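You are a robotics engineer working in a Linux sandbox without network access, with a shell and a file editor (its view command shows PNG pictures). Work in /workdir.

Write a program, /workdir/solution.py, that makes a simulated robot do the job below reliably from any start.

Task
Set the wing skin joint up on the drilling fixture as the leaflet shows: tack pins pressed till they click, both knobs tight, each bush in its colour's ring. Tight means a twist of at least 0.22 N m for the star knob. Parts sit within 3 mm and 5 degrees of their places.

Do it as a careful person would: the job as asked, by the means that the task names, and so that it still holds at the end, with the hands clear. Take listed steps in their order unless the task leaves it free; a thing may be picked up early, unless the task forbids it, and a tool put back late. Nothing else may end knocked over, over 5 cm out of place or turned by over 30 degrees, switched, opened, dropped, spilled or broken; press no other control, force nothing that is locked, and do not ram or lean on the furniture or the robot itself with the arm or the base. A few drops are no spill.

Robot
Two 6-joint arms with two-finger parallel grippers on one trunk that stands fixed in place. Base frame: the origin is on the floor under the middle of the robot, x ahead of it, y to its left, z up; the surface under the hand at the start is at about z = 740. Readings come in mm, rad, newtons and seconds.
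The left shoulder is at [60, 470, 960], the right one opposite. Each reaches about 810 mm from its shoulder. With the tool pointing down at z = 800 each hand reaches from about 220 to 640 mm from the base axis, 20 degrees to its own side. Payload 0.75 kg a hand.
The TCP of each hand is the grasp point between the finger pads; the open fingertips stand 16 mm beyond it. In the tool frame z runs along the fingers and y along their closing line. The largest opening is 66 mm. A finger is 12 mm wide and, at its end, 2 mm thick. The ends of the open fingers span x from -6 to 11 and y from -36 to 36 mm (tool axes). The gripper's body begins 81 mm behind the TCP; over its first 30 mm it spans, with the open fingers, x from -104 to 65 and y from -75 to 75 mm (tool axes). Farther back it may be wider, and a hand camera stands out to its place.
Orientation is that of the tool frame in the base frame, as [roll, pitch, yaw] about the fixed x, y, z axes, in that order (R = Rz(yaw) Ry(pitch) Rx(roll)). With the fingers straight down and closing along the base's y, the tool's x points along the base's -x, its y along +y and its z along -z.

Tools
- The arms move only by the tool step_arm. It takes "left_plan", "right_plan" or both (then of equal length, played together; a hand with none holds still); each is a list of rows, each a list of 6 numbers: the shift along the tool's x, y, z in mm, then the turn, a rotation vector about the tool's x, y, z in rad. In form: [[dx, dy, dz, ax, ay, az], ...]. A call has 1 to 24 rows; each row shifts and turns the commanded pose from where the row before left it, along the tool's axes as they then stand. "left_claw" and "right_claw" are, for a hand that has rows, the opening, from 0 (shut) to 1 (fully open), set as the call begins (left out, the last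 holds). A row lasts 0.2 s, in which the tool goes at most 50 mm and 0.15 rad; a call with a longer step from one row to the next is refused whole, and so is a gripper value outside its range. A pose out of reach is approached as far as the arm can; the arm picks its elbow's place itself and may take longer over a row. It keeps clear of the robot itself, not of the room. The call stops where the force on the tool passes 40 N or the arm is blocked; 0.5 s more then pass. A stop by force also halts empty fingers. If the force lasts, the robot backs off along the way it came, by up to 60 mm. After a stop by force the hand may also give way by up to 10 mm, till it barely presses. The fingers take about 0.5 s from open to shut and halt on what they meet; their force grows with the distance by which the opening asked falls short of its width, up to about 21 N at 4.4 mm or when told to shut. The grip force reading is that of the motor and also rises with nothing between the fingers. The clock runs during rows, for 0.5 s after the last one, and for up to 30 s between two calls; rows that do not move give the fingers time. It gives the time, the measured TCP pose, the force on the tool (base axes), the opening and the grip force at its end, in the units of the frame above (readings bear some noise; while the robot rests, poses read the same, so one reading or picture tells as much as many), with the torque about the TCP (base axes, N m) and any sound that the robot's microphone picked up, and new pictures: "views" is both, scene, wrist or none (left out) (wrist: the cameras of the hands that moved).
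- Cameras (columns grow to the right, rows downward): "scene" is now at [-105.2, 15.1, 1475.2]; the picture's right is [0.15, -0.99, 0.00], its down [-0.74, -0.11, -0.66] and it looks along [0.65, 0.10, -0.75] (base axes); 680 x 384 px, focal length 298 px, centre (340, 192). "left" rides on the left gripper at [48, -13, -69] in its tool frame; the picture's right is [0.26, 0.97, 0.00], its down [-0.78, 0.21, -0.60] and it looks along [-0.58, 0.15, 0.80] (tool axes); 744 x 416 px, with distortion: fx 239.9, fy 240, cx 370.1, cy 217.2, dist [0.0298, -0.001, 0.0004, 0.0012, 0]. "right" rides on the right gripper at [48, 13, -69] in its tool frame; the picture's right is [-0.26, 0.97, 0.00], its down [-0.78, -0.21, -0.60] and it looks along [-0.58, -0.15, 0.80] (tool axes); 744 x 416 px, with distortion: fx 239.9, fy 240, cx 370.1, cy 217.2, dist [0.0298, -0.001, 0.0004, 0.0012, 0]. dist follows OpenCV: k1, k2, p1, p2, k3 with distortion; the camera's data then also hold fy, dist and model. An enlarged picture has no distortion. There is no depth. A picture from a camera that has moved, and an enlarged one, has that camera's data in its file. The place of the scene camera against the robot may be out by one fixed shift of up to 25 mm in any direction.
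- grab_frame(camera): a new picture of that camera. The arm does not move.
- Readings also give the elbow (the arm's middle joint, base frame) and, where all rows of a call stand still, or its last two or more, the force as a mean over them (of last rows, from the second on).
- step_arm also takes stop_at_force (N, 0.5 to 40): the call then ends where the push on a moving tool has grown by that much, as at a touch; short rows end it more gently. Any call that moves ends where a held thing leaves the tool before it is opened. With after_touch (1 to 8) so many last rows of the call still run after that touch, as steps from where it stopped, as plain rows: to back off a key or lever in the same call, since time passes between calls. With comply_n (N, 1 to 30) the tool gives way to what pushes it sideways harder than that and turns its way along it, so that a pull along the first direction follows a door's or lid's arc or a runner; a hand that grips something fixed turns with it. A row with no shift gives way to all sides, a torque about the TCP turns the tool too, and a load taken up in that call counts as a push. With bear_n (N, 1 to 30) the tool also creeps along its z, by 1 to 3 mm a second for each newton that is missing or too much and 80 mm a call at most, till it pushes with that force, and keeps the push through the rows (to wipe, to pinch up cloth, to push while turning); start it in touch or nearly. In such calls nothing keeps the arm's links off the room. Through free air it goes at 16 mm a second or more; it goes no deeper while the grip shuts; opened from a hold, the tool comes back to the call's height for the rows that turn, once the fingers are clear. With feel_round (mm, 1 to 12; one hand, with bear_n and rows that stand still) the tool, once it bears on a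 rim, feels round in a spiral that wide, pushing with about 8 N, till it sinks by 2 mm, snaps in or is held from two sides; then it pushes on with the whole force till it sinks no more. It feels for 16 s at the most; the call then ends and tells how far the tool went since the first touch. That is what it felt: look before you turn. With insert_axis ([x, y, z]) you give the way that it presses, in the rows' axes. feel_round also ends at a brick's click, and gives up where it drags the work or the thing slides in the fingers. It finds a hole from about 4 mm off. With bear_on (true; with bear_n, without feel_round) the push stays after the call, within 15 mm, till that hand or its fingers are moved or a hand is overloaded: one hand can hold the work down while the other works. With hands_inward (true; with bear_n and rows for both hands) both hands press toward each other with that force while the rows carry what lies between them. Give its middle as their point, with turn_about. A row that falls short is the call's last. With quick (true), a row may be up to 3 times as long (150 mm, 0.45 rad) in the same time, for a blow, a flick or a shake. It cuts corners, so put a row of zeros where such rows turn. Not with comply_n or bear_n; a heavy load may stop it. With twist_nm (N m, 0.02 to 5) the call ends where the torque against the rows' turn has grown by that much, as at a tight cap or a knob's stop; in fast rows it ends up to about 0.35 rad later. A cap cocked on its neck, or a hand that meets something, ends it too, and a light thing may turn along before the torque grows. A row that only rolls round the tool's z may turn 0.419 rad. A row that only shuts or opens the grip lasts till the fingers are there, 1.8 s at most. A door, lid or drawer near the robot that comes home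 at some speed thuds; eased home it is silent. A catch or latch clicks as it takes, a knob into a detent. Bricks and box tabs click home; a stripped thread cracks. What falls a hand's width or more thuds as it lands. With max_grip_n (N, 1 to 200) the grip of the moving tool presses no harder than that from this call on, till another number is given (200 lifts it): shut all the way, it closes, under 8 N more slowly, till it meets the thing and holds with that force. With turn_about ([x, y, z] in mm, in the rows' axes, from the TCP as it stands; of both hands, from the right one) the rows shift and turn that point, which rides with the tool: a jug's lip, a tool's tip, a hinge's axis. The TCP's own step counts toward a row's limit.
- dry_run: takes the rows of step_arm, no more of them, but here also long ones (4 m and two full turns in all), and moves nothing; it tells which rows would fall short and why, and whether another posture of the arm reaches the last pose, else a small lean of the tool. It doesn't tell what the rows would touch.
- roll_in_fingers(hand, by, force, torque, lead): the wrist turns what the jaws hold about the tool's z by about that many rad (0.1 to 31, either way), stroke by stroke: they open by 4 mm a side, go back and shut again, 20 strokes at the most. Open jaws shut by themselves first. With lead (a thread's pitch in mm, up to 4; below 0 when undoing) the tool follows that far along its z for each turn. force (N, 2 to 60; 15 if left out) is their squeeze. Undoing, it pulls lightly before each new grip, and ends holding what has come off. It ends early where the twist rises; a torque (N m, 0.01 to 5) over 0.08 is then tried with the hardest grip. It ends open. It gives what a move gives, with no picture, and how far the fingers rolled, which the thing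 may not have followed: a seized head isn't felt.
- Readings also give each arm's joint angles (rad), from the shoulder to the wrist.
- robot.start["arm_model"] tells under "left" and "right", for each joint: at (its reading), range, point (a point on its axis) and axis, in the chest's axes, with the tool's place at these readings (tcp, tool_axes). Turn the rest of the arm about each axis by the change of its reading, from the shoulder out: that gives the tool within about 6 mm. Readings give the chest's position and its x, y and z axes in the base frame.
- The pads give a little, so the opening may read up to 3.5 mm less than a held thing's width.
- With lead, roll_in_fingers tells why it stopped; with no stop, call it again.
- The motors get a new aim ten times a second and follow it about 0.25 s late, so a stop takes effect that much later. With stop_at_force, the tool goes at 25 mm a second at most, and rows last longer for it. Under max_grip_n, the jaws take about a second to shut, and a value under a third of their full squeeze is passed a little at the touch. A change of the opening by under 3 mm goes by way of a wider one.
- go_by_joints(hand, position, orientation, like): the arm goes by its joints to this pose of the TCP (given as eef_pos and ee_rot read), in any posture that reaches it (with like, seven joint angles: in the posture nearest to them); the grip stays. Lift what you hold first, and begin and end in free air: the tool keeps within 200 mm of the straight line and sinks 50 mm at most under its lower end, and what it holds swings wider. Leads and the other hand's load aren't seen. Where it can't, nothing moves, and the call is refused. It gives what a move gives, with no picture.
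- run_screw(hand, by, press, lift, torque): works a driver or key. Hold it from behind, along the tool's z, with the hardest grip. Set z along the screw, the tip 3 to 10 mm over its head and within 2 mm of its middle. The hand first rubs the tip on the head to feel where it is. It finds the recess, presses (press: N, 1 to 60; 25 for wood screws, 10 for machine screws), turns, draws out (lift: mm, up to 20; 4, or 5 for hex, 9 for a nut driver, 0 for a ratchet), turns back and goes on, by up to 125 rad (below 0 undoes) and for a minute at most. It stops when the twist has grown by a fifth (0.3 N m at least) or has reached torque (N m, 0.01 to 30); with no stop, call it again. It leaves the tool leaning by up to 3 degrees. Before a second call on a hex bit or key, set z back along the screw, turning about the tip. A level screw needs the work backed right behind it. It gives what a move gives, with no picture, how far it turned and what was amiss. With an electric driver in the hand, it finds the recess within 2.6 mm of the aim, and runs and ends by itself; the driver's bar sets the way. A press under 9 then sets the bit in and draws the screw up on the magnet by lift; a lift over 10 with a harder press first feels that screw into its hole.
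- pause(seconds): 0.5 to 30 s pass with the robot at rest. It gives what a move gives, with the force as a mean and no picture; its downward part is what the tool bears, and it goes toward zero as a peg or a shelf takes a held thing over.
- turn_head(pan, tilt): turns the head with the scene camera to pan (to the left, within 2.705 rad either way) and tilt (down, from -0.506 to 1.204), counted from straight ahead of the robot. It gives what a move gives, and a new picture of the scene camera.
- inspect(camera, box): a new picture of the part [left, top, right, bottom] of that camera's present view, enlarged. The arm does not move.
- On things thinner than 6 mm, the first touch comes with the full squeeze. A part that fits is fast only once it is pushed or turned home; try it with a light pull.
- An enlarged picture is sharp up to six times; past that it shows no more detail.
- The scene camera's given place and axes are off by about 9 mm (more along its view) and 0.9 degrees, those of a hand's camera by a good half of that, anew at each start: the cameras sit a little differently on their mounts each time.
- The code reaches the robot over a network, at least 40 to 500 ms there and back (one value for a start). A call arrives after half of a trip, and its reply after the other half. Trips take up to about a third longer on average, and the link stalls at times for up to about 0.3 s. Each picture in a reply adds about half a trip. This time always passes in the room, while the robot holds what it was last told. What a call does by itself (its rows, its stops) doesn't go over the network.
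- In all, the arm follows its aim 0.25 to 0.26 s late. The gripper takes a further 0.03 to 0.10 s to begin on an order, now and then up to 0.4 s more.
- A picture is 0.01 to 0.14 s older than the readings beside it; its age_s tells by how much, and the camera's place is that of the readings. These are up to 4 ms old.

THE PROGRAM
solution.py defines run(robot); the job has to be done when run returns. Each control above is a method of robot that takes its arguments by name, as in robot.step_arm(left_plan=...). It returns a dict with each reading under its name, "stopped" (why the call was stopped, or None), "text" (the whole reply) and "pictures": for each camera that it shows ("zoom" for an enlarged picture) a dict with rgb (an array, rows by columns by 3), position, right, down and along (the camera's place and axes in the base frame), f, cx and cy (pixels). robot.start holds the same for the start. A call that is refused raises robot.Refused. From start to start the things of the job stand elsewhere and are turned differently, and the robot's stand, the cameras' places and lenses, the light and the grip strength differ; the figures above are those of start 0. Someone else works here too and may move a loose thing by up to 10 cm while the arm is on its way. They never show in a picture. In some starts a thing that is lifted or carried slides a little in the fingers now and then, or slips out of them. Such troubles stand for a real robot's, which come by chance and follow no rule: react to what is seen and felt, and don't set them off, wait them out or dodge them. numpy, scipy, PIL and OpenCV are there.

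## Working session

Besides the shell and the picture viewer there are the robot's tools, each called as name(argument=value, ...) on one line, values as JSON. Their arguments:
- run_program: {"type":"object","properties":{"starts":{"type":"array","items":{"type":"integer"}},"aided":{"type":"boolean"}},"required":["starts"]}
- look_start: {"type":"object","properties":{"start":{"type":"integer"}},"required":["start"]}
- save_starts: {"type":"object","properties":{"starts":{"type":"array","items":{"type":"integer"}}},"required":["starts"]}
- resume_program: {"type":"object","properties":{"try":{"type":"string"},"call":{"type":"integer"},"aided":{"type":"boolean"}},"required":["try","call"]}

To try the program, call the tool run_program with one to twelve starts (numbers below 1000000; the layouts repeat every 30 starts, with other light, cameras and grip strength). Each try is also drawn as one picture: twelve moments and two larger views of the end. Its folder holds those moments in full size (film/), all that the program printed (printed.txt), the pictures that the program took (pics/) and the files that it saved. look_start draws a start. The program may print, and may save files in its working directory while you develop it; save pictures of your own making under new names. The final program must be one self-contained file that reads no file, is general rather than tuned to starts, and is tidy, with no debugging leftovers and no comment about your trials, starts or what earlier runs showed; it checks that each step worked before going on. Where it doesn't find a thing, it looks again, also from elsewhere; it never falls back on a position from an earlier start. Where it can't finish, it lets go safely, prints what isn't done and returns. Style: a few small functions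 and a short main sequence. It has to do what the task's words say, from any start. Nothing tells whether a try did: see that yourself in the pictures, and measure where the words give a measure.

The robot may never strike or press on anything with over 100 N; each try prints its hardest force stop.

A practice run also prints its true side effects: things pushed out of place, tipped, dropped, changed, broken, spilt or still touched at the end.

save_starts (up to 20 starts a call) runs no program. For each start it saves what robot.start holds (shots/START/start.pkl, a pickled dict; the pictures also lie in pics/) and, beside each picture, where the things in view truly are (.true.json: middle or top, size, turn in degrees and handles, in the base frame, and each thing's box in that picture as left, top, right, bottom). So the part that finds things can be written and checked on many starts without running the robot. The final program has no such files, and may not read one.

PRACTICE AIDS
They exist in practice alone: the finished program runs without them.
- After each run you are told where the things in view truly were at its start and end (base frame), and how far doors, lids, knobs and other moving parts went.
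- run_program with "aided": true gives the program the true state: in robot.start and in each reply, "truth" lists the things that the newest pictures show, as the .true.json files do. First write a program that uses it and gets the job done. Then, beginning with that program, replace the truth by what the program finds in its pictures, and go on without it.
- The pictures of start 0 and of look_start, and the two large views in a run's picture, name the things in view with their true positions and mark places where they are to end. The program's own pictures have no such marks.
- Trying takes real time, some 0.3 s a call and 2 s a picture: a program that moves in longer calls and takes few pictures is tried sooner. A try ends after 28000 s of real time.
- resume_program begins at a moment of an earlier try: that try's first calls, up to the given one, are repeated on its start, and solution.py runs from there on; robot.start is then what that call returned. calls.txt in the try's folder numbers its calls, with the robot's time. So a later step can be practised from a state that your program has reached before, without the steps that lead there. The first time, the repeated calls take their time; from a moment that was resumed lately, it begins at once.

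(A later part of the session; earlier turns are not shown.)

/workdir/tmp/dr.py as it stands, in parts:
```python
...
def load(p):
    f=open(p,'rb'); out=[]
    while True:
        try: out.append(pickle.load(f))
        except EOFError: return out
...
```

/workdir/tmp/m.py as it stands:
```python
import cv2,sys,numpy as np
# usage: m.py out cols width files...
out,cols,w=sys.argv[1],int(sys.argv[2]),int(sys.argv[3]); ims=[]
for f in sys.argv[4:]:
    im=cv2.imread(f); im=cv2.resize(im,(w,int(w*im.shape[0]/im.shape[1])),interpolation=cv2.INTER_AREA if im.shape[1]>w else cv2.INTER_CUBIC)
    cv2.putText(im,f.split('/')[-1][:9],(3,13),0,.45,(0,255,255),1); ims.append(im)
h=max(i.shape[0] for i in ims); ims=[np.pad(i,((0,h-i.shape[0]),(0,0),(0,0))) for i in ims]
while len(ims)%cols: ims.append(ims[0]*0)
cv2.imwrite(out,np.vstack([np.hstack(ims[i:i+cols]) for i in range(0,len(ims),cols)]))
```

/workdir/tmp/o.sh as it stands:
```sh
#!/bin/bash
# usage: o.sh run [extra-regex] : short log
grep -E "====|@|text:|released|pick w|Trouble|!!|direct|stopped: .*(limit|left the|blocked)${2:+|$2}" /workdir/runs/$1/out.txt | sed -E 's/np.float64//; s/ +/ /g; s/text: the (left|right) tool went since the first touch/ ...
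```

```bash
cd /workdir && tmp/o.sh 025_start1 | grep -v "pick w"
```

```text
 43 112 106 ==== board [321. 396. 740.] -> [495. 46. 752.] cost 4.1 ('left', (25.0), 66)
 61 155 134 !! the board is not seen in the fingers
 72 173 149 !! the board is not seen in the fingers
 80 187 161 ==== board [333. 371. 740.] -> [495. 46. 752.] cost 3.8 ('left', (25.0), 66)
 99 229 188 @ pushed 0 s -0.9 l [ 0.1 -0.2] z [0.6 0.7] roll -0.01 -0.00 F [ 7.7 7.1 11.4]
 103 234 191 released board off [-0.051 -1.297 0.897 0.001 0.003 -0.006]
 103 234 191 ==== skin [557. 286. 740.] -> [457. 46. 768.] cost 5.6 ('left', (10.0), 20)
 125 287 224 @ pushed 0 s -0.4 l [-0.2 -0.1] z [-0. -0.1] roll 0.01 0.00 F [-0.9 -3.1 13.8]
 129 292 229 released skin off [ 0.242 -0.933 -0.344 -0.004 0.006 0. ]
 129 292 241 direct 18.8 stop-over 9.7
 129 292 241 ==== skin [500. 401. 740.] -> [515. 406. 740.] cost 0.3 ('left', (1.0), 20)
 147 334 267 @ pushed 0 s -0.4 l [ 1.2 -0.3] z [-0.8 -0.6] roll -0.00 -0.00 F [-3. 6.3 19.5]
 151 339 270 released skin off [-0.044 0.037 -0.303 -0.002 -0.008 -0.007]
 151 339 270 ==== skin [515. 406. 740.] -> [533. 47. 768.] cost 9.2 ('left', (40.0), 20)
 171 383 300 @ pushed 0 s 0.4 l [-0.6 -0.2] z [0.3 0.2] roll 0.00 0.00 F [ -9.9 -12.5 12.4]
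 175 389 304 released skin off [-0.646 0.682 0.408 -0.002 0.002 -0.003]
 175 389 304 ==== stringer [332. 51. 740.] -> [495. 46. 772.] cost 2.5 ('left', (25.0), 20)
 193 433 332 went: [0.1, -0.1, -7.3]
 195 433 334 @ felt s -0.7 l [-0.6 -0.9] z [41.5 45.7] roll -0.31 -0.01 F [ 3.1 4.1 -2. ]
 205 448 346 @ pushed 0 s 0.6 l [-0.4 -0.2] z [0.7 0.3] roll -0.01 0.00 F [5. 4.6 5.3]
 209 453 351 released stringer off [ 0.08 -0.066 -0.164 -0.001 -0.002 -0.001]
 209 453 354 direct inf stop-over 0.5
 209 453 354 ==== spacer [ 296. -367. 740.] -> [330. 6. 740.] cost 0.5 ('right', (1.0), 38)
 230 500 382 @ pushed 0 s -0.3 l [-2.1 -2.1] z [-2.7 -2.7] roll -0.02 0.00 F [-13.3 -2. 15.6]
 234 504 385 released spacer off [ 0.329 -0.777 -2.162 -0. -0.006 0. ]
 234 504 385 ==== pin [ 467. -314. 754.] -> [330. 6. 746.] cost 0.2 ('right', (1.0), 28.8)
 253 545 412 @ pushed 0 s 5.1 l [-1.1 -1.1] z [-1.9 -1.9] roll 0.01 -0.02 F [ 3.1 0.3 11.9]
 258 551 417 released pin off [ 1.235 0.201 0.548 0.007 -0.002 -0. ]
 258 551 417 ==== pin [330. 6. 746.] -> [516. 147. 758.] cost 0.3 ('left', (10.0), 28.8)
 280 600 449 @ pushed 0 s -0.0 l [-0.4 -0.4] z [4.3 4.3] roll 0.00 -0.01 F [ 3.9 0.9 11.6]
 281 604 453 went: [-0.1, 0.1, -3.9] / heard: snap
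 285 609 457 released pin off [0.298 0.468 0.871 0.003 0.003 0. ]
 285 609 459 direct 13.0 stop-over 0.3
 285 609 459 ==== pin [ 420. -314. 754.] -> [330. 6. 746.] cost 0.2 ('right', (1.0), 28.8)
 308 664 489 @ pushed 0 s 2.7 l [-1.3 -1.3] z [-1.9 -1.9] roll -0.00 -0.02 F [-2.5 0.7 14.2]
 313 670 493 released pin off [ 1.017 -0.114 0.495 0.005 -0.002 -0. ]
 313 670 493 ==== pin [330. 6. 746.] -> [474. 146. 758.] cost 0.1 ('left', (1.0), 28.8)
 336 720 522 @ pushed 0 s -0.3 l [-0.5 -0.5] z [4.7 4.7] roll 0.02 -0.00 F [ 5.1 7.6 12.5]
 337 723 524 went: [0.1, 0.0, -2.8] / heard: snap
 341 727 528 released pin off [ 0.043 -0.206 1.39 -0.005 0.01 -0. ]
 341 727 528 ==== pin [ 467. -364. 754.] -> [517. -53. 758.] cost 1.1 ('right', (20.0), 28.8)
 364 774 559 @ pushed 0 s 1.1 l [-0.3 -0.3] z [6.8 6.8] roll -0.00 0.03 F [-11.8 4.9 10.9]
 365 786 569 went: [-0.5, 0.0, -4.5] / heard: snap
 369 790 573 released pin off [-0.252 0.193 2.202 0.006 -0.014 -0. ]
 369 790 573 ==== pin [ 421. -364. 754.] -> [475. -54. 758.] cost 0.8 ('right', (15.0), 28.8)
 391 836 606 @ pushed 0 s 0.4 l [0. 0.] z [6.1 6.1] roll -0.01 0.03 F [-2.4 0. 11.2]
 392 848 616 went: [-0.4, -0.3, -3.9] / heard: snap
 396 852 620 released pin off [ 0.044 0.021 0.636 -0.001 -0.001 0. ]
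 396 852 620 ==== spacer [330. 6. 740.] -> [ 496. -109. 776.] cost 0.3 ('right', (5.0), 38)
 418 896 650 @ pushed 0 s 1.4 l [-1.2 -1.2] z [-1.8 -1.8] roll -0.01 -0.00 F [-1.5 0.5 10.2]
 422 901 655 released spacer off [ 0.041 0.284 -1.231 -0.004 0.016 -0. ]
 422 901 655 direct inf stop-over 0.7
 422 901 656 ==== spacer [ 295. -454. 740.] -> [330. 6. 740.] cost 0.6 ('right', (1.0), 38)
 438 938 678 @ pushed 0 s -0.2 l [-1.8 -1.8] z [-2.6 -2.6] roll -0.01 -0.00 F [-10.4 0.2 15.2]
 442 942 682 released spacer off [ 0.491 -0.087 -1.913 0.002 -0.008 0. ]
 442 942 682 ==== spacer [330. 6. 740.] -> [494. 201. 776.] cost 0.1 ('left', (1.0), 38)
 466 1002 719 @ pushed 0 s -0.1 l [-1.3 -1.3] z [-1.1 -1.1] roll -0.02 0.01 F [ 2.8 5.7 16. ]
 470 1006 723 released spacer off [ 0.928 -0.647 -1.946 0.002 -0.006 0. ]
 470 1006 723 direct 15.4 stop-over 2.4
 470 1006 723 ==== jig [ 450. -214. 740.] -> [330. 6. 740.] cost 0.2 ('right', (1.0), 66.0)
 489 1050 753 @ pushed 0 s 0.8 l [-1.2 0.3] z [-0.9 -0.6] roll -0.00 -0.00 F [-4.2 2.4 12.6]
 493 1055 757 released jig off [ 0.268 1.301 -0.078 -0. 0.002 0.004]
 493 1055 757 ==== jig [330. 6. 740.] -> [495. 46. 800.] cost 2.1 ('left', (30.0), 66.0)
 516 1125 805 went: [0.0, 3.2, -6.4]
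 518 1125 808 @ felt s 0.7 l [-0.3 -1.1] z [23.1 22.9] roll -0.34 0.00 F [ 4. 3.7 -0.4]
 525 1135 822 @ pushed 0 s -0.1 l [-0.1 -1.3] z [ 0. 11.3] roll -0.01 -0.04 F [ 0.5 -1.2 10. ]
 526 1153 850 went: [-0.4, -0.4, -0.5]
 528 1153 853 @ pushed 9 s -0.0 l [ 0.6 -1.3] z [-0.1 11.3] roll -0.00 -0.04 F [-0.3 3.7 6.3]
 529 1172 883 went: [-0.4, 1.3, -6.0]
 531 1172 886 @ pushed 11 s 0.7 l [ 0.7 -0.5] z [-0.3 -0.4] roll -0.01 0.00 F [ 7.5 11.2 -2. ]
 535 1178 893 released jig off [-0.004 1.108 -0.102 -0.002 0.002 -0.005]
 535 1178 893 ==== knob [ 536. -446. 740.] -> [ 496. -109. 812.] cost 1.6 ('right', (5.0), 49)
 556 1222 934 @ pushed 0 s -0.1 l [-0. -0.] z [7.2 7.2] roll 0.02 0.00 F [ 7.8 -0.2 6. ]
 557 1241 951 went: [0.0, 0.1, -0.4]
 559 1241 954 @ pushed 9 s -0.1 l [-0. -0.] z [7.4 7.4] roll 0.02 0.00 F [-14.8 3. 9.1]
 560 1308 1006 text: fingers rolled: 2.845 / strokes: 5
 560 1308 1006 @ rolled [-3. -5.3 21.8] w 65.7 F [3.3 1.5 3.9]
 563 1344 1027 text: fingers rolled: 0.017 / strokes: 1
 563 1344 1027 @ rolled [ 6.4 -5.7 12.9] w 65.7 F [ 2.5 2.7 -0.7]
 566 1397 1061 text: fingers rolled: 0.0 / strokes: 1
 566 1397 1061 @ rolled [ 9.9 1.2 22. ] w 65.6 F [ 1.7 0.7 -1.7]
 569 1425 1088 text: fingers rolled: 0.0 / strokes: 2
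 569 1425 1088 @ rolled [10. 6.2 28.7] w 59.6 F [-1.2 -0.1 -0.2]
 576 1431 1095 released knob off [-0.037 0.39 -0.823 0.001 -0.012 0.033]
 576 1431 1095 ==== knob [441. 559. 740.] -> [494. 201. 812.] cost 0.2 ('left', (1.0), 49)
 599 1484 1141 @ pushed 0 s -1.1 l [0. 0.] z [7. 7.] roll 0.01 0.00 F [0.2 1.1 4.6]
 600 1502 1156 went: [0.0, -0.1, -0.2]
 602 1502 1159 @ pushed 9 s -1.0 l [-0.1 -0.1] z [7.1 7.1] roll 0.01 0.00 F [ 0.1 -1.9 9.9]
 603 1546 1187 text: fingers rolled: 4.52 / strokes: 6
 603 1546 1187 @ rolled [-1.2 -0.2 -6.7] w 36.9 F [-1.4 0.8 -0.1]
 606 1609 1220 text: fingers rolled: 1.658 / strokes: 4
 606 1609 1220 @ rolled [-4.5 -2.8 11.2] w 66.1 F [-5.4 3.2 2.3]
 609 1662 1266 text: fingers rolled: 0.052 / strokes: 3
 609 1662 1266 @ rolled [-6.1 -2.2 10.7] w 32.6 F [-1.2 1.5 2. ]
 612 1691 1302 text: fingers rolled: 0.925 / strokes: 3
 612 1691 1302 @ rolled [-4.1 0.6 10.9] w 33.6 F [ 1.4 -1.9 -0.1]
 615 1756 1367 text: fingers rolled: 0.052 / strokes: 3
 615 1756 1367 @ rolled [-7.7 -1.4 10.6] w 65.2 F [ 2.9 -2.6 5.8]
 621 1760 1375 released knob off [ 0.608 0.628 4.864 -0.039 -0.005 -0.017]
 621 1760 1375 ==== yellow [ 691. -392. 740.] -> [480. -4. 783.] cost 1.2 ('right', (25.0), 36)
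 634 1797 1397 !! the yellow cannot be set down as it sits in the fingers
 646 1822 1415 @ pushed 0 s 5.8 l [1.6 1.6] z [-1.8 -1.8] roll 0.01 -0.04 F [-8.8 -5.1 16. ]
 650 1827 1419 released yellow off [ 1.806 3.688 -0.94 -0. 0.007 0. ]
 659 1843 1432 ==== yellow [331. 10. 740.] -> [480. -4. 783.] cost 1.3 ('right', (25.0), 36)
 678 1887 1468 @ pushed 0 s 1.2 l [-0.4 -0.4] z [0.2 0.2] roll 0.02 -0.01 F [-2. 0.9 9.9]
 682 1892 1474 released yellow off [ 0.888 0.59 -0.063 0.006 -0.007 0. ]
 682 1892 1475 direct 8.4 stop-over 5.3
 682 1892 1475 ==== yellow [ 655. -125. 740.] -> [510. 96. 783.] cost 8.4 ('right', (55.0), 36)
 692 1916 1487 !! the yellow cannot be set down as it sits in the fingers
 704 1944 1504 @ pushed 0 s -2.0 l [2.9 2.9] z [-2.8 -2.8] roll 0.00 -0.01 F [ 6.9 -6.1 10.1]
 708 1949 1508 released yellow off [ 3.75 2.738 -0.444 -0.011 -0.023 -0.001]
 716 1964 1518 ==== yellow [333. 10. 740.] -> [510. 96. 783.] cost 0.5 ('left', (15.0), 36)
 734 2002 1548 @ pushed 0 s 1.1 l [-0.1 -0.1] z [-0.4 -0.4] roll 0.01 -0.02 F [ 5.9 -0.9 11.7]
 738 2006 1555 released yellow off [-0.335 -0.437 0.038 0.001 -0. -0. ]
 738 2006 1556 ==== blue [ 633. -471. 740.] -> [479. 96. 783.] cost 4.6 ('right', (45.0), 36)
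 761 2066 1597 @ pushed 0 s 1.1 l [1.4 1.4] z [0.3 0.3] roll 0.02 -0.01 F [ -4.4 -11.5 8.8]
 765 2070 1602 released blue off [ 1.005 0.919 0.365 0.013 -0.017 0. ]
 765 2070 1603 ==== blue [ 445. -424. 740.] -> [512. -4. 783.] cost 2.8 ('right', (30.0), 36)
 784 2114 1635 @ pushed 0 s 0.7 l [-1.3 -1.3] z [-0.1 -0.1] roll -0.01 -0.02 F [-2. 3.5 13.2]
 788 2119 1642 released blue off [ 1.285 0.748 -0.332 -0.001 -0.008 -0. ]
 788 2119 1642 ==== white [ 561. -144. 740.] -> [480. 47. 783.] cost 2.4 ('right', (35.0), 36)
 807 2163 1673 @ pushed 0 s 0.8 l [0.7 0.7] z [0.1 0.1] roll 0.02 -0.01 F [-3.2 -7.2 11.4]
 811 2167 1679 released white off [ 0.96 -0.436 0.039 0.012 -0.023 0. ]
 811 2167 1679 ==== white [ 337. -319. 740.] -> [511. 46. 783.] cost 7.9 ('right', (45.0), 36)
 829 2210 1709 @ pushed 0 s 1.0 l [-1. -1.] z [25.9 25.9] roll -0.01 0.01 F [1.4 0.3 4.6]
 830 2230 1749 went: [-0.2, 0.1, -2.8]
 830 2230 1749 @ pushed 9 s 0.9 l [-1.4 -1.4] z [-2. -2.] roll -0.04 -0.01 F [ 9.8 -5.4 9.3]
 835 2236 1760 released white off [ 2.198 0.237 -0.349 -0.004 -0.037 0. ]
```

View /workdir/runs/025_start1/film.png

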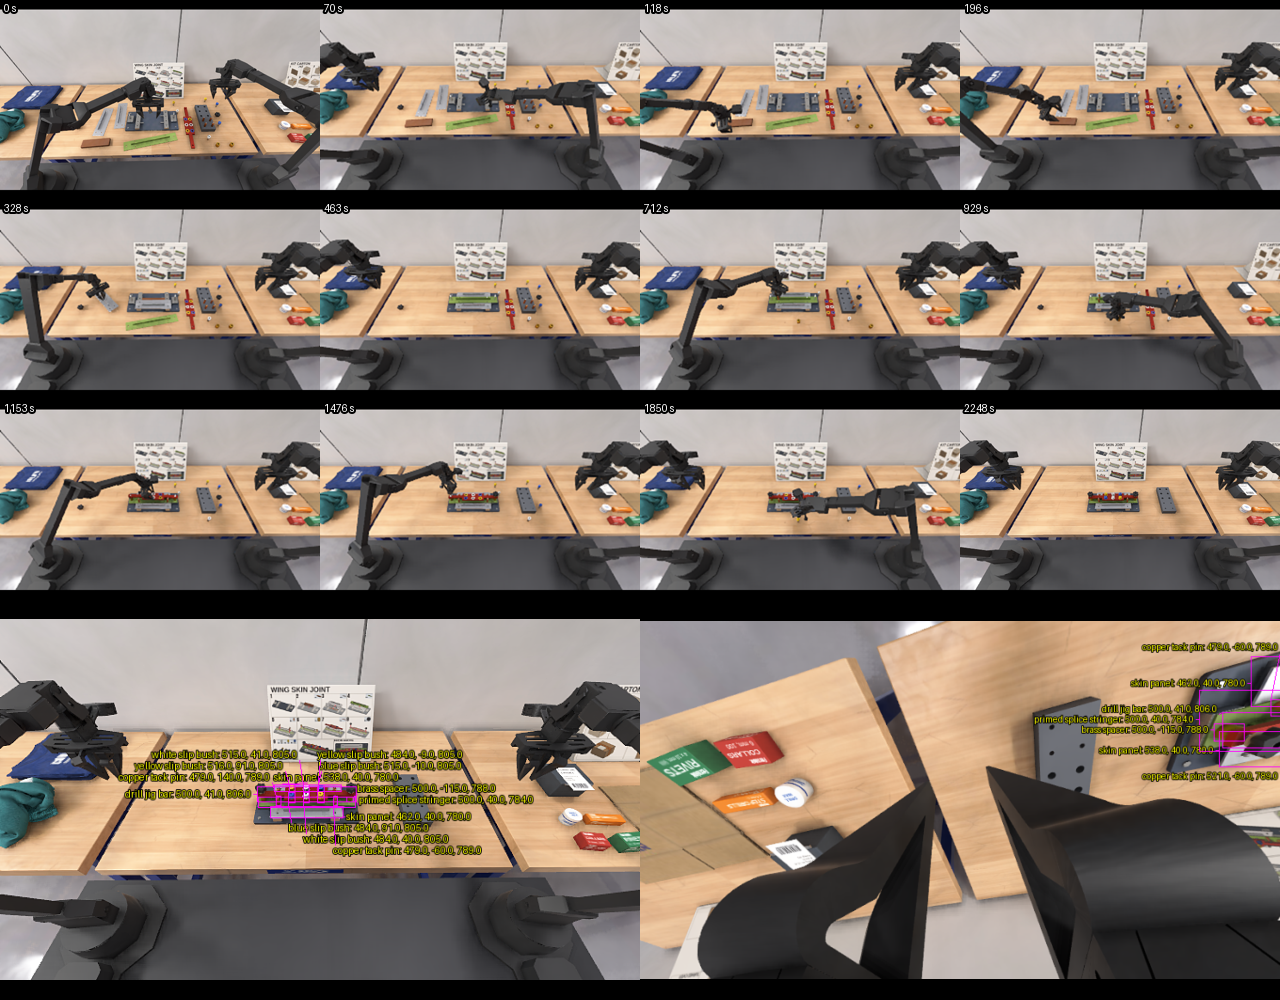

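```bash
cd /workdir && grep -E "stopped" runs/025_start1/out.txt | awk '$1>556 && $1<620' | cut -c1-200; python - <<'E'
import pickle
f=open('/workdir/runs/025_start1/log.pkl','rb')
while True:
    try: name,kw,rep,n=pickle.load(f)
    except EOFError: break
    if name=='roll_in_fingers': print(n,rep['stopped'],rep[kw['hand']+'_joint angles'],rep[kw['hand']+'_wrist_torque'])
E
cd runs/025_start1/dbg; python ../../../tmp/m.py /workdir/tmp/a.png 2 744 0559.jpg k0560.jpg k0563.jpg 0576.jpg 0602.jpg k0603.jpg k0606.jpg 0621.jpg 2>&1 | tail -1; ls k*
```

```text
 563   1344  1027    stopped: the force on the tool changed by as much as was asked; the commanded pose is now the measured one
 566   1397  1061    stopped: the force on the tool changed by as much as was asked; the commanded pose is now the measured one
 569   1425  1088    stopped: the twist at the wrist rose to the torque asked for
 603   1546  1187    stopped: the arm has no room for the strokes
 609   1662  1266    stopped: the arm has no room for the strokes
 612   1691  1302    stopped: the arm has no room for the strokes
560 None [0.661, 0.895, 0.0, 0.965, 0.042, 1.234, 3.026] [0.05, 0.13, 0.13]
563 the force on the tool changed by as much as was asked; the commanded pose is now the measured one [0.668, 0.901, 0.0, 0.923, 0.051, 1.318, 3.032] [-0.01, -0.11, -0.04]
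566 the force on the tool changed by as much as was asked; the commanded pose is now the measured one [0.658, 0.913, 0.0, 0.93, 0.065, 1.33, 3.032] [0.12, -0.01, 0.0]
569 the twist at the wrist rose to the torque asked for [0.644, 0.911, 0.0, 0.96, 0.08, 1.309, 3.032] [-0.06, -0.03, 0.46]
603 the arm has no room for the strokes [0.579, 0.721, 0.0, 1.196, -0.065, 1.255, -3.039] [0.06, -0.23, 0.54]
606 None [0.574, 0.756, 0.0, 1.192, -0.072, 1.23, -3.039] [-0.07, -0.11, 0.54]
609 the arm has no room for the strokes [0.579, 0.768, 0.0, 1.169, -0.08, 1.244, -2.428] [0.04, 0.08, 0.14]
612 the arm has no room for the strokes [0.583, 0.764, 0.0, 1.176, -0.079, 1.241, -3.012] [-0.06, 0.18, 0.15]
615 None [0.579, 0.764, 0.0, 1.173, -0.086, 1.236, -3.039] [-0.09, 0.11, 0.41]
k0560.jpg
k0563.jpg
k0566.jpg
k0569.jpg
k0603.jpg
k0606.jpg
k0609.jpg
k0612.jpg
k0615.jpg
```

View /workdir/tmp/a.png

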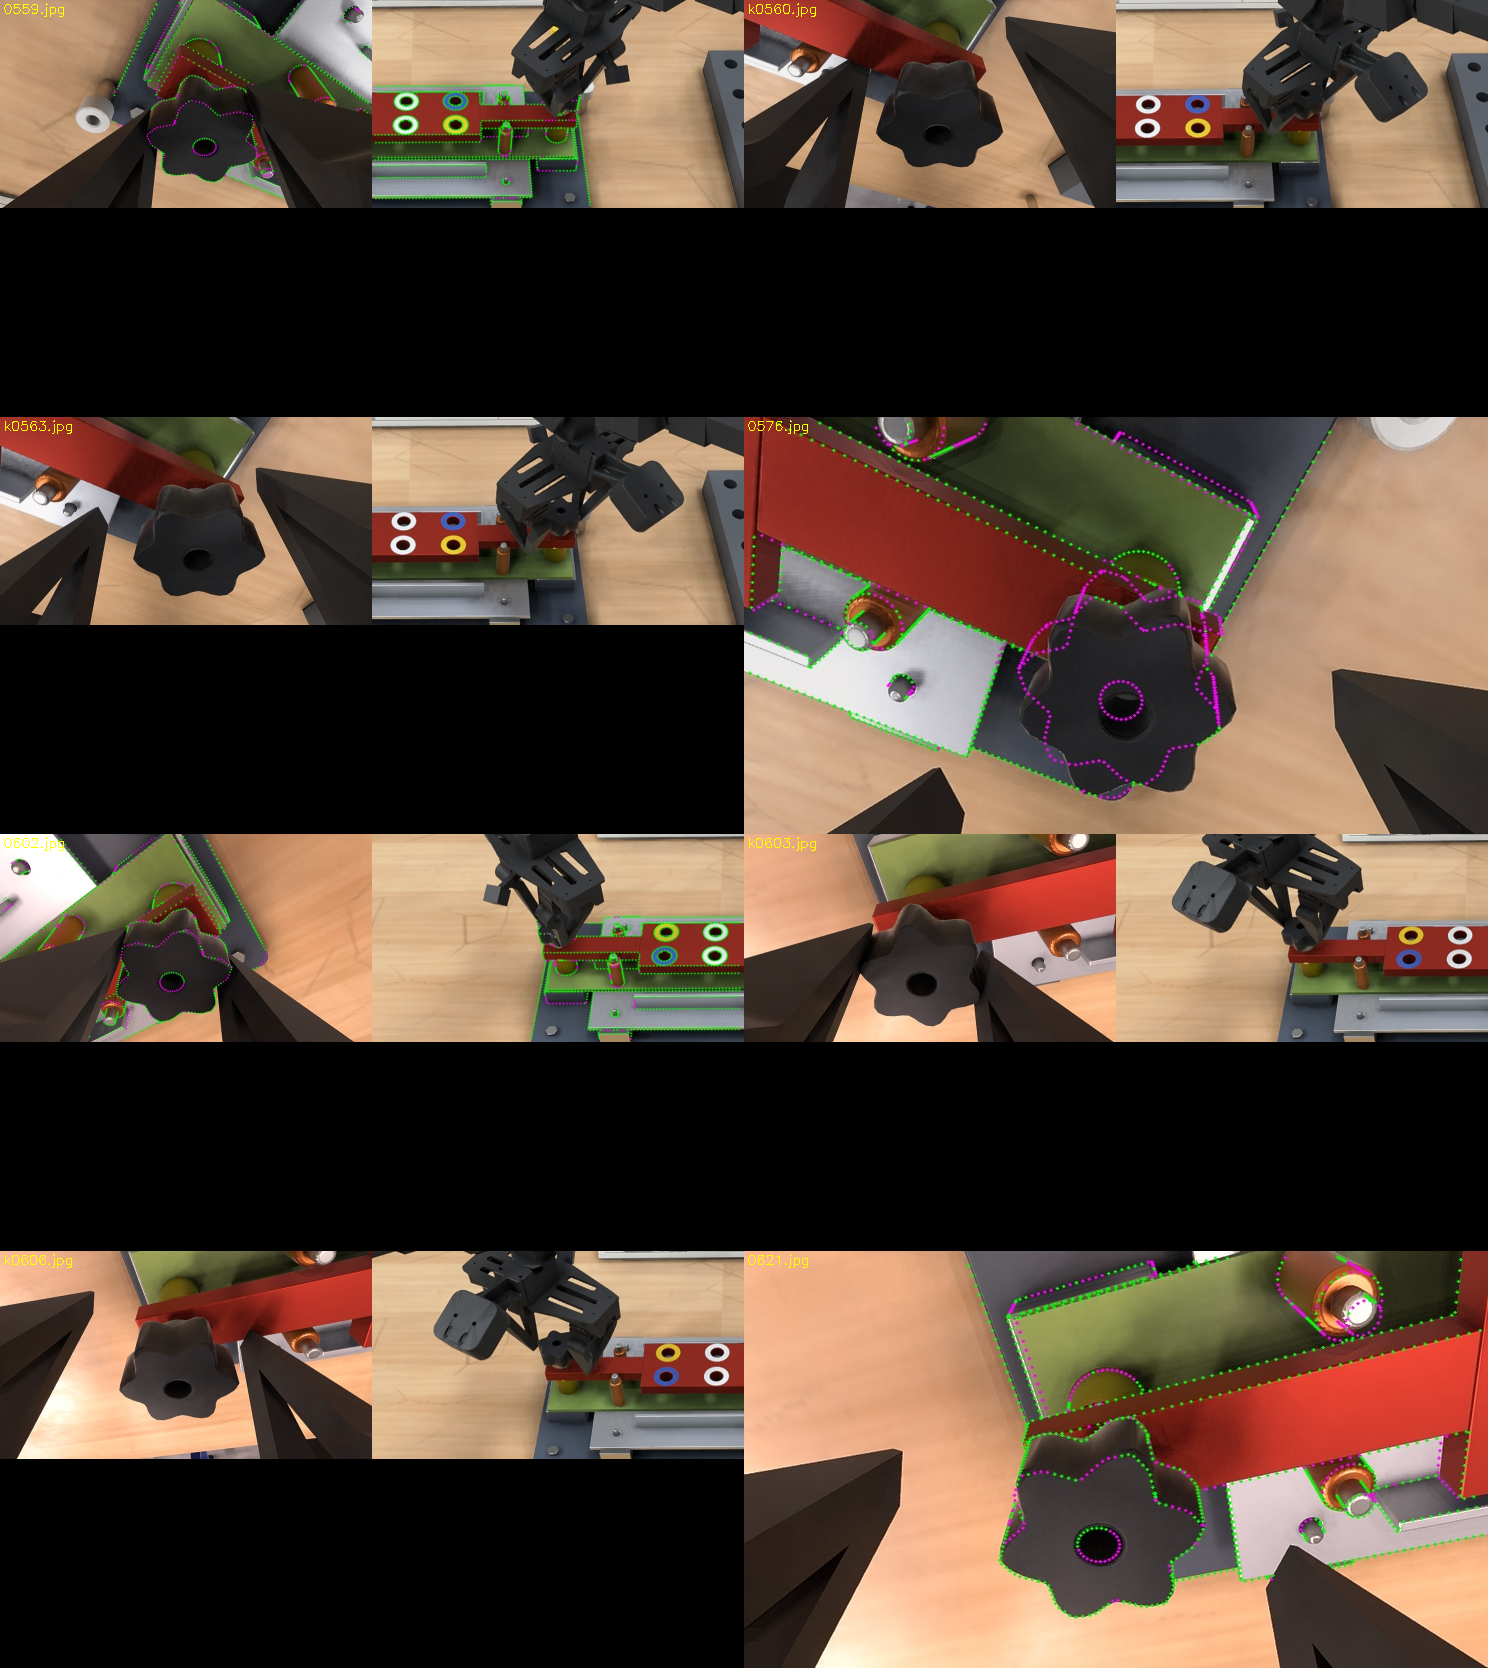

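```bash
cd /workdir && tmp/o.sh 025_start3 | awk '/==== jig/{f=1} f' | grep -v "pick w"; echo; tmp/o.sh 025_start4 | awk '/==== jig/{f=1} f'| grep -v "pick w"; echo; tmp/o.sh 025_start5 | awk '/==== spacer/{f=1} f'
```

```text
 439 1062 763 ==== jig [ 458. -215. 740.] -> [327. 1. 740.] cost 0.2 ('right', (1.0), 66.0)
 459 1108 797 @ pushed 0 s -2.8 l [-0.2 -0.1] z [-1.5 -1.7] roll -0.00 0.00 F [-14.8 9.9 13.2]
 463 1114 802 released jig off [ 0.25 -1.958 -0.358 -0.001 0.001 -0.002]
 463 1114 802 ==== jig [327. 1. 740.] -> [492. 41. 800.] cost 1.8 ('left', (25.0), 66.0)
 488 1200 868 went: [0.6, 1.8, -2.3]
 490 1200 871 @ felt s -0.1 l [-0.3 -1.2] z [22.8 21.8] roll -0.34 0.00 F [-14.3 -2.5 8.7]
 500 1214 892 @ pushed 0 s 1.0 l [-0.1 -0.9] z [11.8 11.1] roll 0.00 0.00 F [-0.7 10.7 18.5]
 501 1234 910 went: [0.1, 3.3, -6.0]
 503 1234 914 @ pushed 9 s 1.0 l [-0.1 -1.2] z [12. 11.2] roll 0.00 0.00 F [ 3.4 14.2 6.9]
 504 1244 923 went: [-0.5, 0.8, -8.2]
 508 1244 931 @ pushed 11 s 1.0 l [-0. -0.5] z [12.4 12. ] roll -0.06 0.00 F [1. 1.1 0.7]
 509 1254 942 went: [0.0, -2.2, -6.8]
 511 1254 947 @ pushed 14 s -0.4 l [ 0.2 -0.3] z [ 5.6 11.2] roll -0.04 -0.02 F [-0.6 -1.8 2.4]
 524 1294 991 went: [0.2, -0.7, -6.3]
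 526 1294 995 @ felt s -0.7 l [-1.9 -3.4] z [13.6 14.1] roll -0.12 -0.00 F [2.2 2.1 1.1]
 532 1304 1017 @ pushed 0 s -0.5 l [-0.4 -0.7] z [11.1 13.7] roll 0.04 -0.01 F [ 1.5 0.4 13.5]
 533 1323 1050 went: [-0.1, 0.0, 0.7]
 536 1325 1058 @ pushed 9 s 0.3 l [-0.7 0.8] z [17.4 10.2] roll -0.00 0.02 F [-0.9 -2.4 16.2]
 537 1344 1097 went: [0.2, 1.3, 0.1]
 540 1346 1105 @ pushed 11 s -0.4 l [-0.8 0. ] z [16.9 10.7] roll -0.02 0.02 F [23.1 19.5 20.8]
 541 1364 1140 went: [-0.1, 2.5, 0.2]
 544 1366 1148 @ pushed 14 s -0.3 l [-0.9 -0.2] z [18.1 10.3] roll -0.04 0.03 F [11.6 3.5 22.5]
 548 1376 1157 !! the jig does not go in
 560 1396 1178 !! no jig is to be seen
 563 1396 1186 !! no jig is to be seen

 440 1036 738 ==== jig [ 477. -211. 740.] -> [341. -12. 740.] cost 0.9 ('right', (15.0), 66.0)
 445 1053 747 !! the jig is not where it was
 453 1067 759 direct 10.1 stop-over 2.1
 453 1067 759 ==== jig [ 411. -225. 740.] -> [341. -12. 740.] cost 0.3 ('right', (1.0), 66.0)
 470 1107 788 @ pushed 0 s 1.6 l [-0.2 -0.9] z [-0.9 -1.9] roll -0.00 0.00 F [-8.9 4.1 13. ]
 474 1113 793 released jig off [ 0.426 2.727 -0.298 0.001 -0. -0.002]
 474 1113 793 ==== jig [341. -12. 740.] -> [506. 28. 800.] cost 1.8 ('left', (25.0), 66.0)
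 503 1218 868 went: [0.7, 0.1, -1.6]
 505 1218 871 @ felt s -0.8 l [-0.8 -0.8] z [21.7 21.7] roll -0.29 -0.00 F [17.1 19.5 10.7]
 511 1227 885 @ pushed 0 s -0.8 l [-0.5 -1.3] z [11.6 10.9] roll 0.01 0.00 F [16.1 21.7 18. ]
 512 1246 905 went: [0.0, -0.4, -0.3]
 515 1248 911 @ pushed 9 s -0.8 l [-0.5 -1.3] z [11.6 10.9] roll -0.01 0.00 F [-0.1 2.7 17.2]
 516 1262 925 went: [-0.8, 1.1, -6.1]
 518 1262 929 @ pushed 11 s 0.5 l [-0.2 -1.3] z [ 0.3 11. ] roll -0.04 -0.03 F [-2.2 -3.4 1.4]
 519 1281 958 went: [-0.1, -0.2, -0.4]
 521 1281 962 @ pushed 14 s -0.1 l [-0.1 -1.4] z [ 0.3 11. ] roll -0.05 -0.03 F [-10.2 -8.6 6.8]
 524 1288 971 !! the jig does not go in
 535 1308 989 !! no jig is to be seen
 538 1308 997 !! no jig is to be seen
 541 1308 1005 !! no jig is to be seen

 181 476 354 ==== spacer [ 603. -461. 740.] -> [336. -4. 740.] cost 0.2 ('right', (1.0), 38)
 191 510 369 pick width 20.7 miss [ 0.858 0.836 0.649 0.001 -0.003 0.003]
 199 523 382 !! the spacer is not seen in the fingers
 208 538 396 !! the spacer is not seen in the fingers
 216 556 412 direct inf stop-over 0.5
 216 556 413 ==== pin [ 463. -323. 754.] -> [338. -6. 746.] cost 0.2 ('right', (1.0), 28.8)
 224 585 425 pick width 11.7 miss [ 0.215 -0.933 -0.49 -0.001 -0.002 0.002]
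 232 597 439 !! the pin is not seen in the fingers
 242 616 454 !! the pin is not seen in the fingers
 250 632 470 direct inf stop-over 0.5
 250 632 470 ==== pin [ 417. -322. 754.] -> [338. -6. 746.] cost 0.2 ('right', (1.0), 28.8)
 258 659 481 pick width 11.7 miss [ 1.079 0.02 1.507 -0.003 -0.008 0.006]
 266 671 493 !! the pin is not seen in the fingers
 276 690 507 !! the pin is not seen in the fingers
 284 705 524 direct inf stop-over 0.5
 284 705 524 ==== pin [ 417. -372. 754.] -> [338. -6. 746.] cost 0.2 ('right', (1.0), 28.8)
 292 733 535 pick width 11.5 miss [ 0.757 -0.546 -0.008 0. -0. 0.007]
 300 746 548 !! the pin is not seen in the fingers
```

```bash
cd /workdir && cat > tmp/m.py <<'E'
import cv2,sys,numpy as np
# usage: m.py out cols height files...   (each picture is scaled to the height; rows are packed)
out,cols,h=sys.argv[1],int(sys.argv[2]),int(sys.argv[3]); ims=[]
for f in sys.argv[4:]:
    im=cv2.imread(f); im=cv2.resize(im,(int(h*im.shape[1]/im.shape[0]),h),interpolation=cv2.INTER_AREA if im.shape[0]>h else cv2.INTER_CUBIC)
    cv2.putText(im,f.split('/')[-1][:9],(3,13),0,.45,(0,255,255),1); ims.append(im)
rows=[np.hstack(ims[i:i+cols]) for i in range(0,len(ims),cols)]; w=max(r.shape[1] for r in rows)
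cv2.imwrite(out,np.vstack([np.pad(r,((0,0),(0,w-r.shape[1]),(0,0))) for r in rows]))
E
grep -E "look|pick" runs/025_start1/out.txt | awk '$1>43 && $1<75' | cut -c1-130; grep -E "look|pick" runs/025_start5/out.txt | awk '$1>181 && $1<270' | cut -c1-130;  python tmp/m.py tmp/a.png 2 220 runs/025_start1/dbg/00{59,61}.jpg runs/025_start5/dbg/0{197,199,230,232}.jpg
```

```text
  47    126   115 look board 1.00/132 |x| 1.1
  53    143   122 pick width 49.9 miss [-0.779  1.078  0.649  0.     0.005  0.006]
  59    155   132 look board 0.24/75 fixture 0.83/951 |x| 2.3
  61    155   134 look board 0.23/71 fixture 0.83/996 |x| 1.6
  70    173   147 look board 0.19/59 |x| 2.7
  72    173   149 look board 0.16/52 |x| 2.1
 187    498   364 look spacer 0.84/142 |x| 1.5
 191    510   369 pick width 20.7 miss [ 0.858  0.836  0.649  0.001 -0.003  0.003]
 197    523   380 look spacer 0.23/48 |x| 2.8
 199    523   382 look spacer 0.33/72 |x| 2.6
 206    538   394 look spacer 0.20/43 |x| 2.7
 208    538   396 look spacer 0.22/46 |x| 2.2
 219    572   419 look pin 0.93/154 |x| 0.9
 224    585   425 pick width 11.7 miss [ 0.215 -0.933 -0.49  -0.001 -0.002  0.002]
 230    597   436 look pin 0.26/58 fixture 0.83/176 skin 0.97/98 |x| 3.3
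 232    597   439 look pin 0.26/62 fixture 0.87/179 skin 0.96/97 |x| 2.0
 240    616   451 look pin 0.34/66 |x| 2.1
 242    616   454 look pin 0.31/70 |x| 1.1
 253    648   476 look pin 0.93/153 |x| 0.5
 258    659   481 pick width 11.7 miss [ 1.079  0.02   1.507 -0.003 -0.008  0.006]
 264    671   491 look pin 0.16/27 fixture 0.88/188 skin 0.97/114 |x| 1.4
 266    671   493 look pin 0.23/38 fixture 0.92/195 skin 0.97/113 |x| 2.2
```

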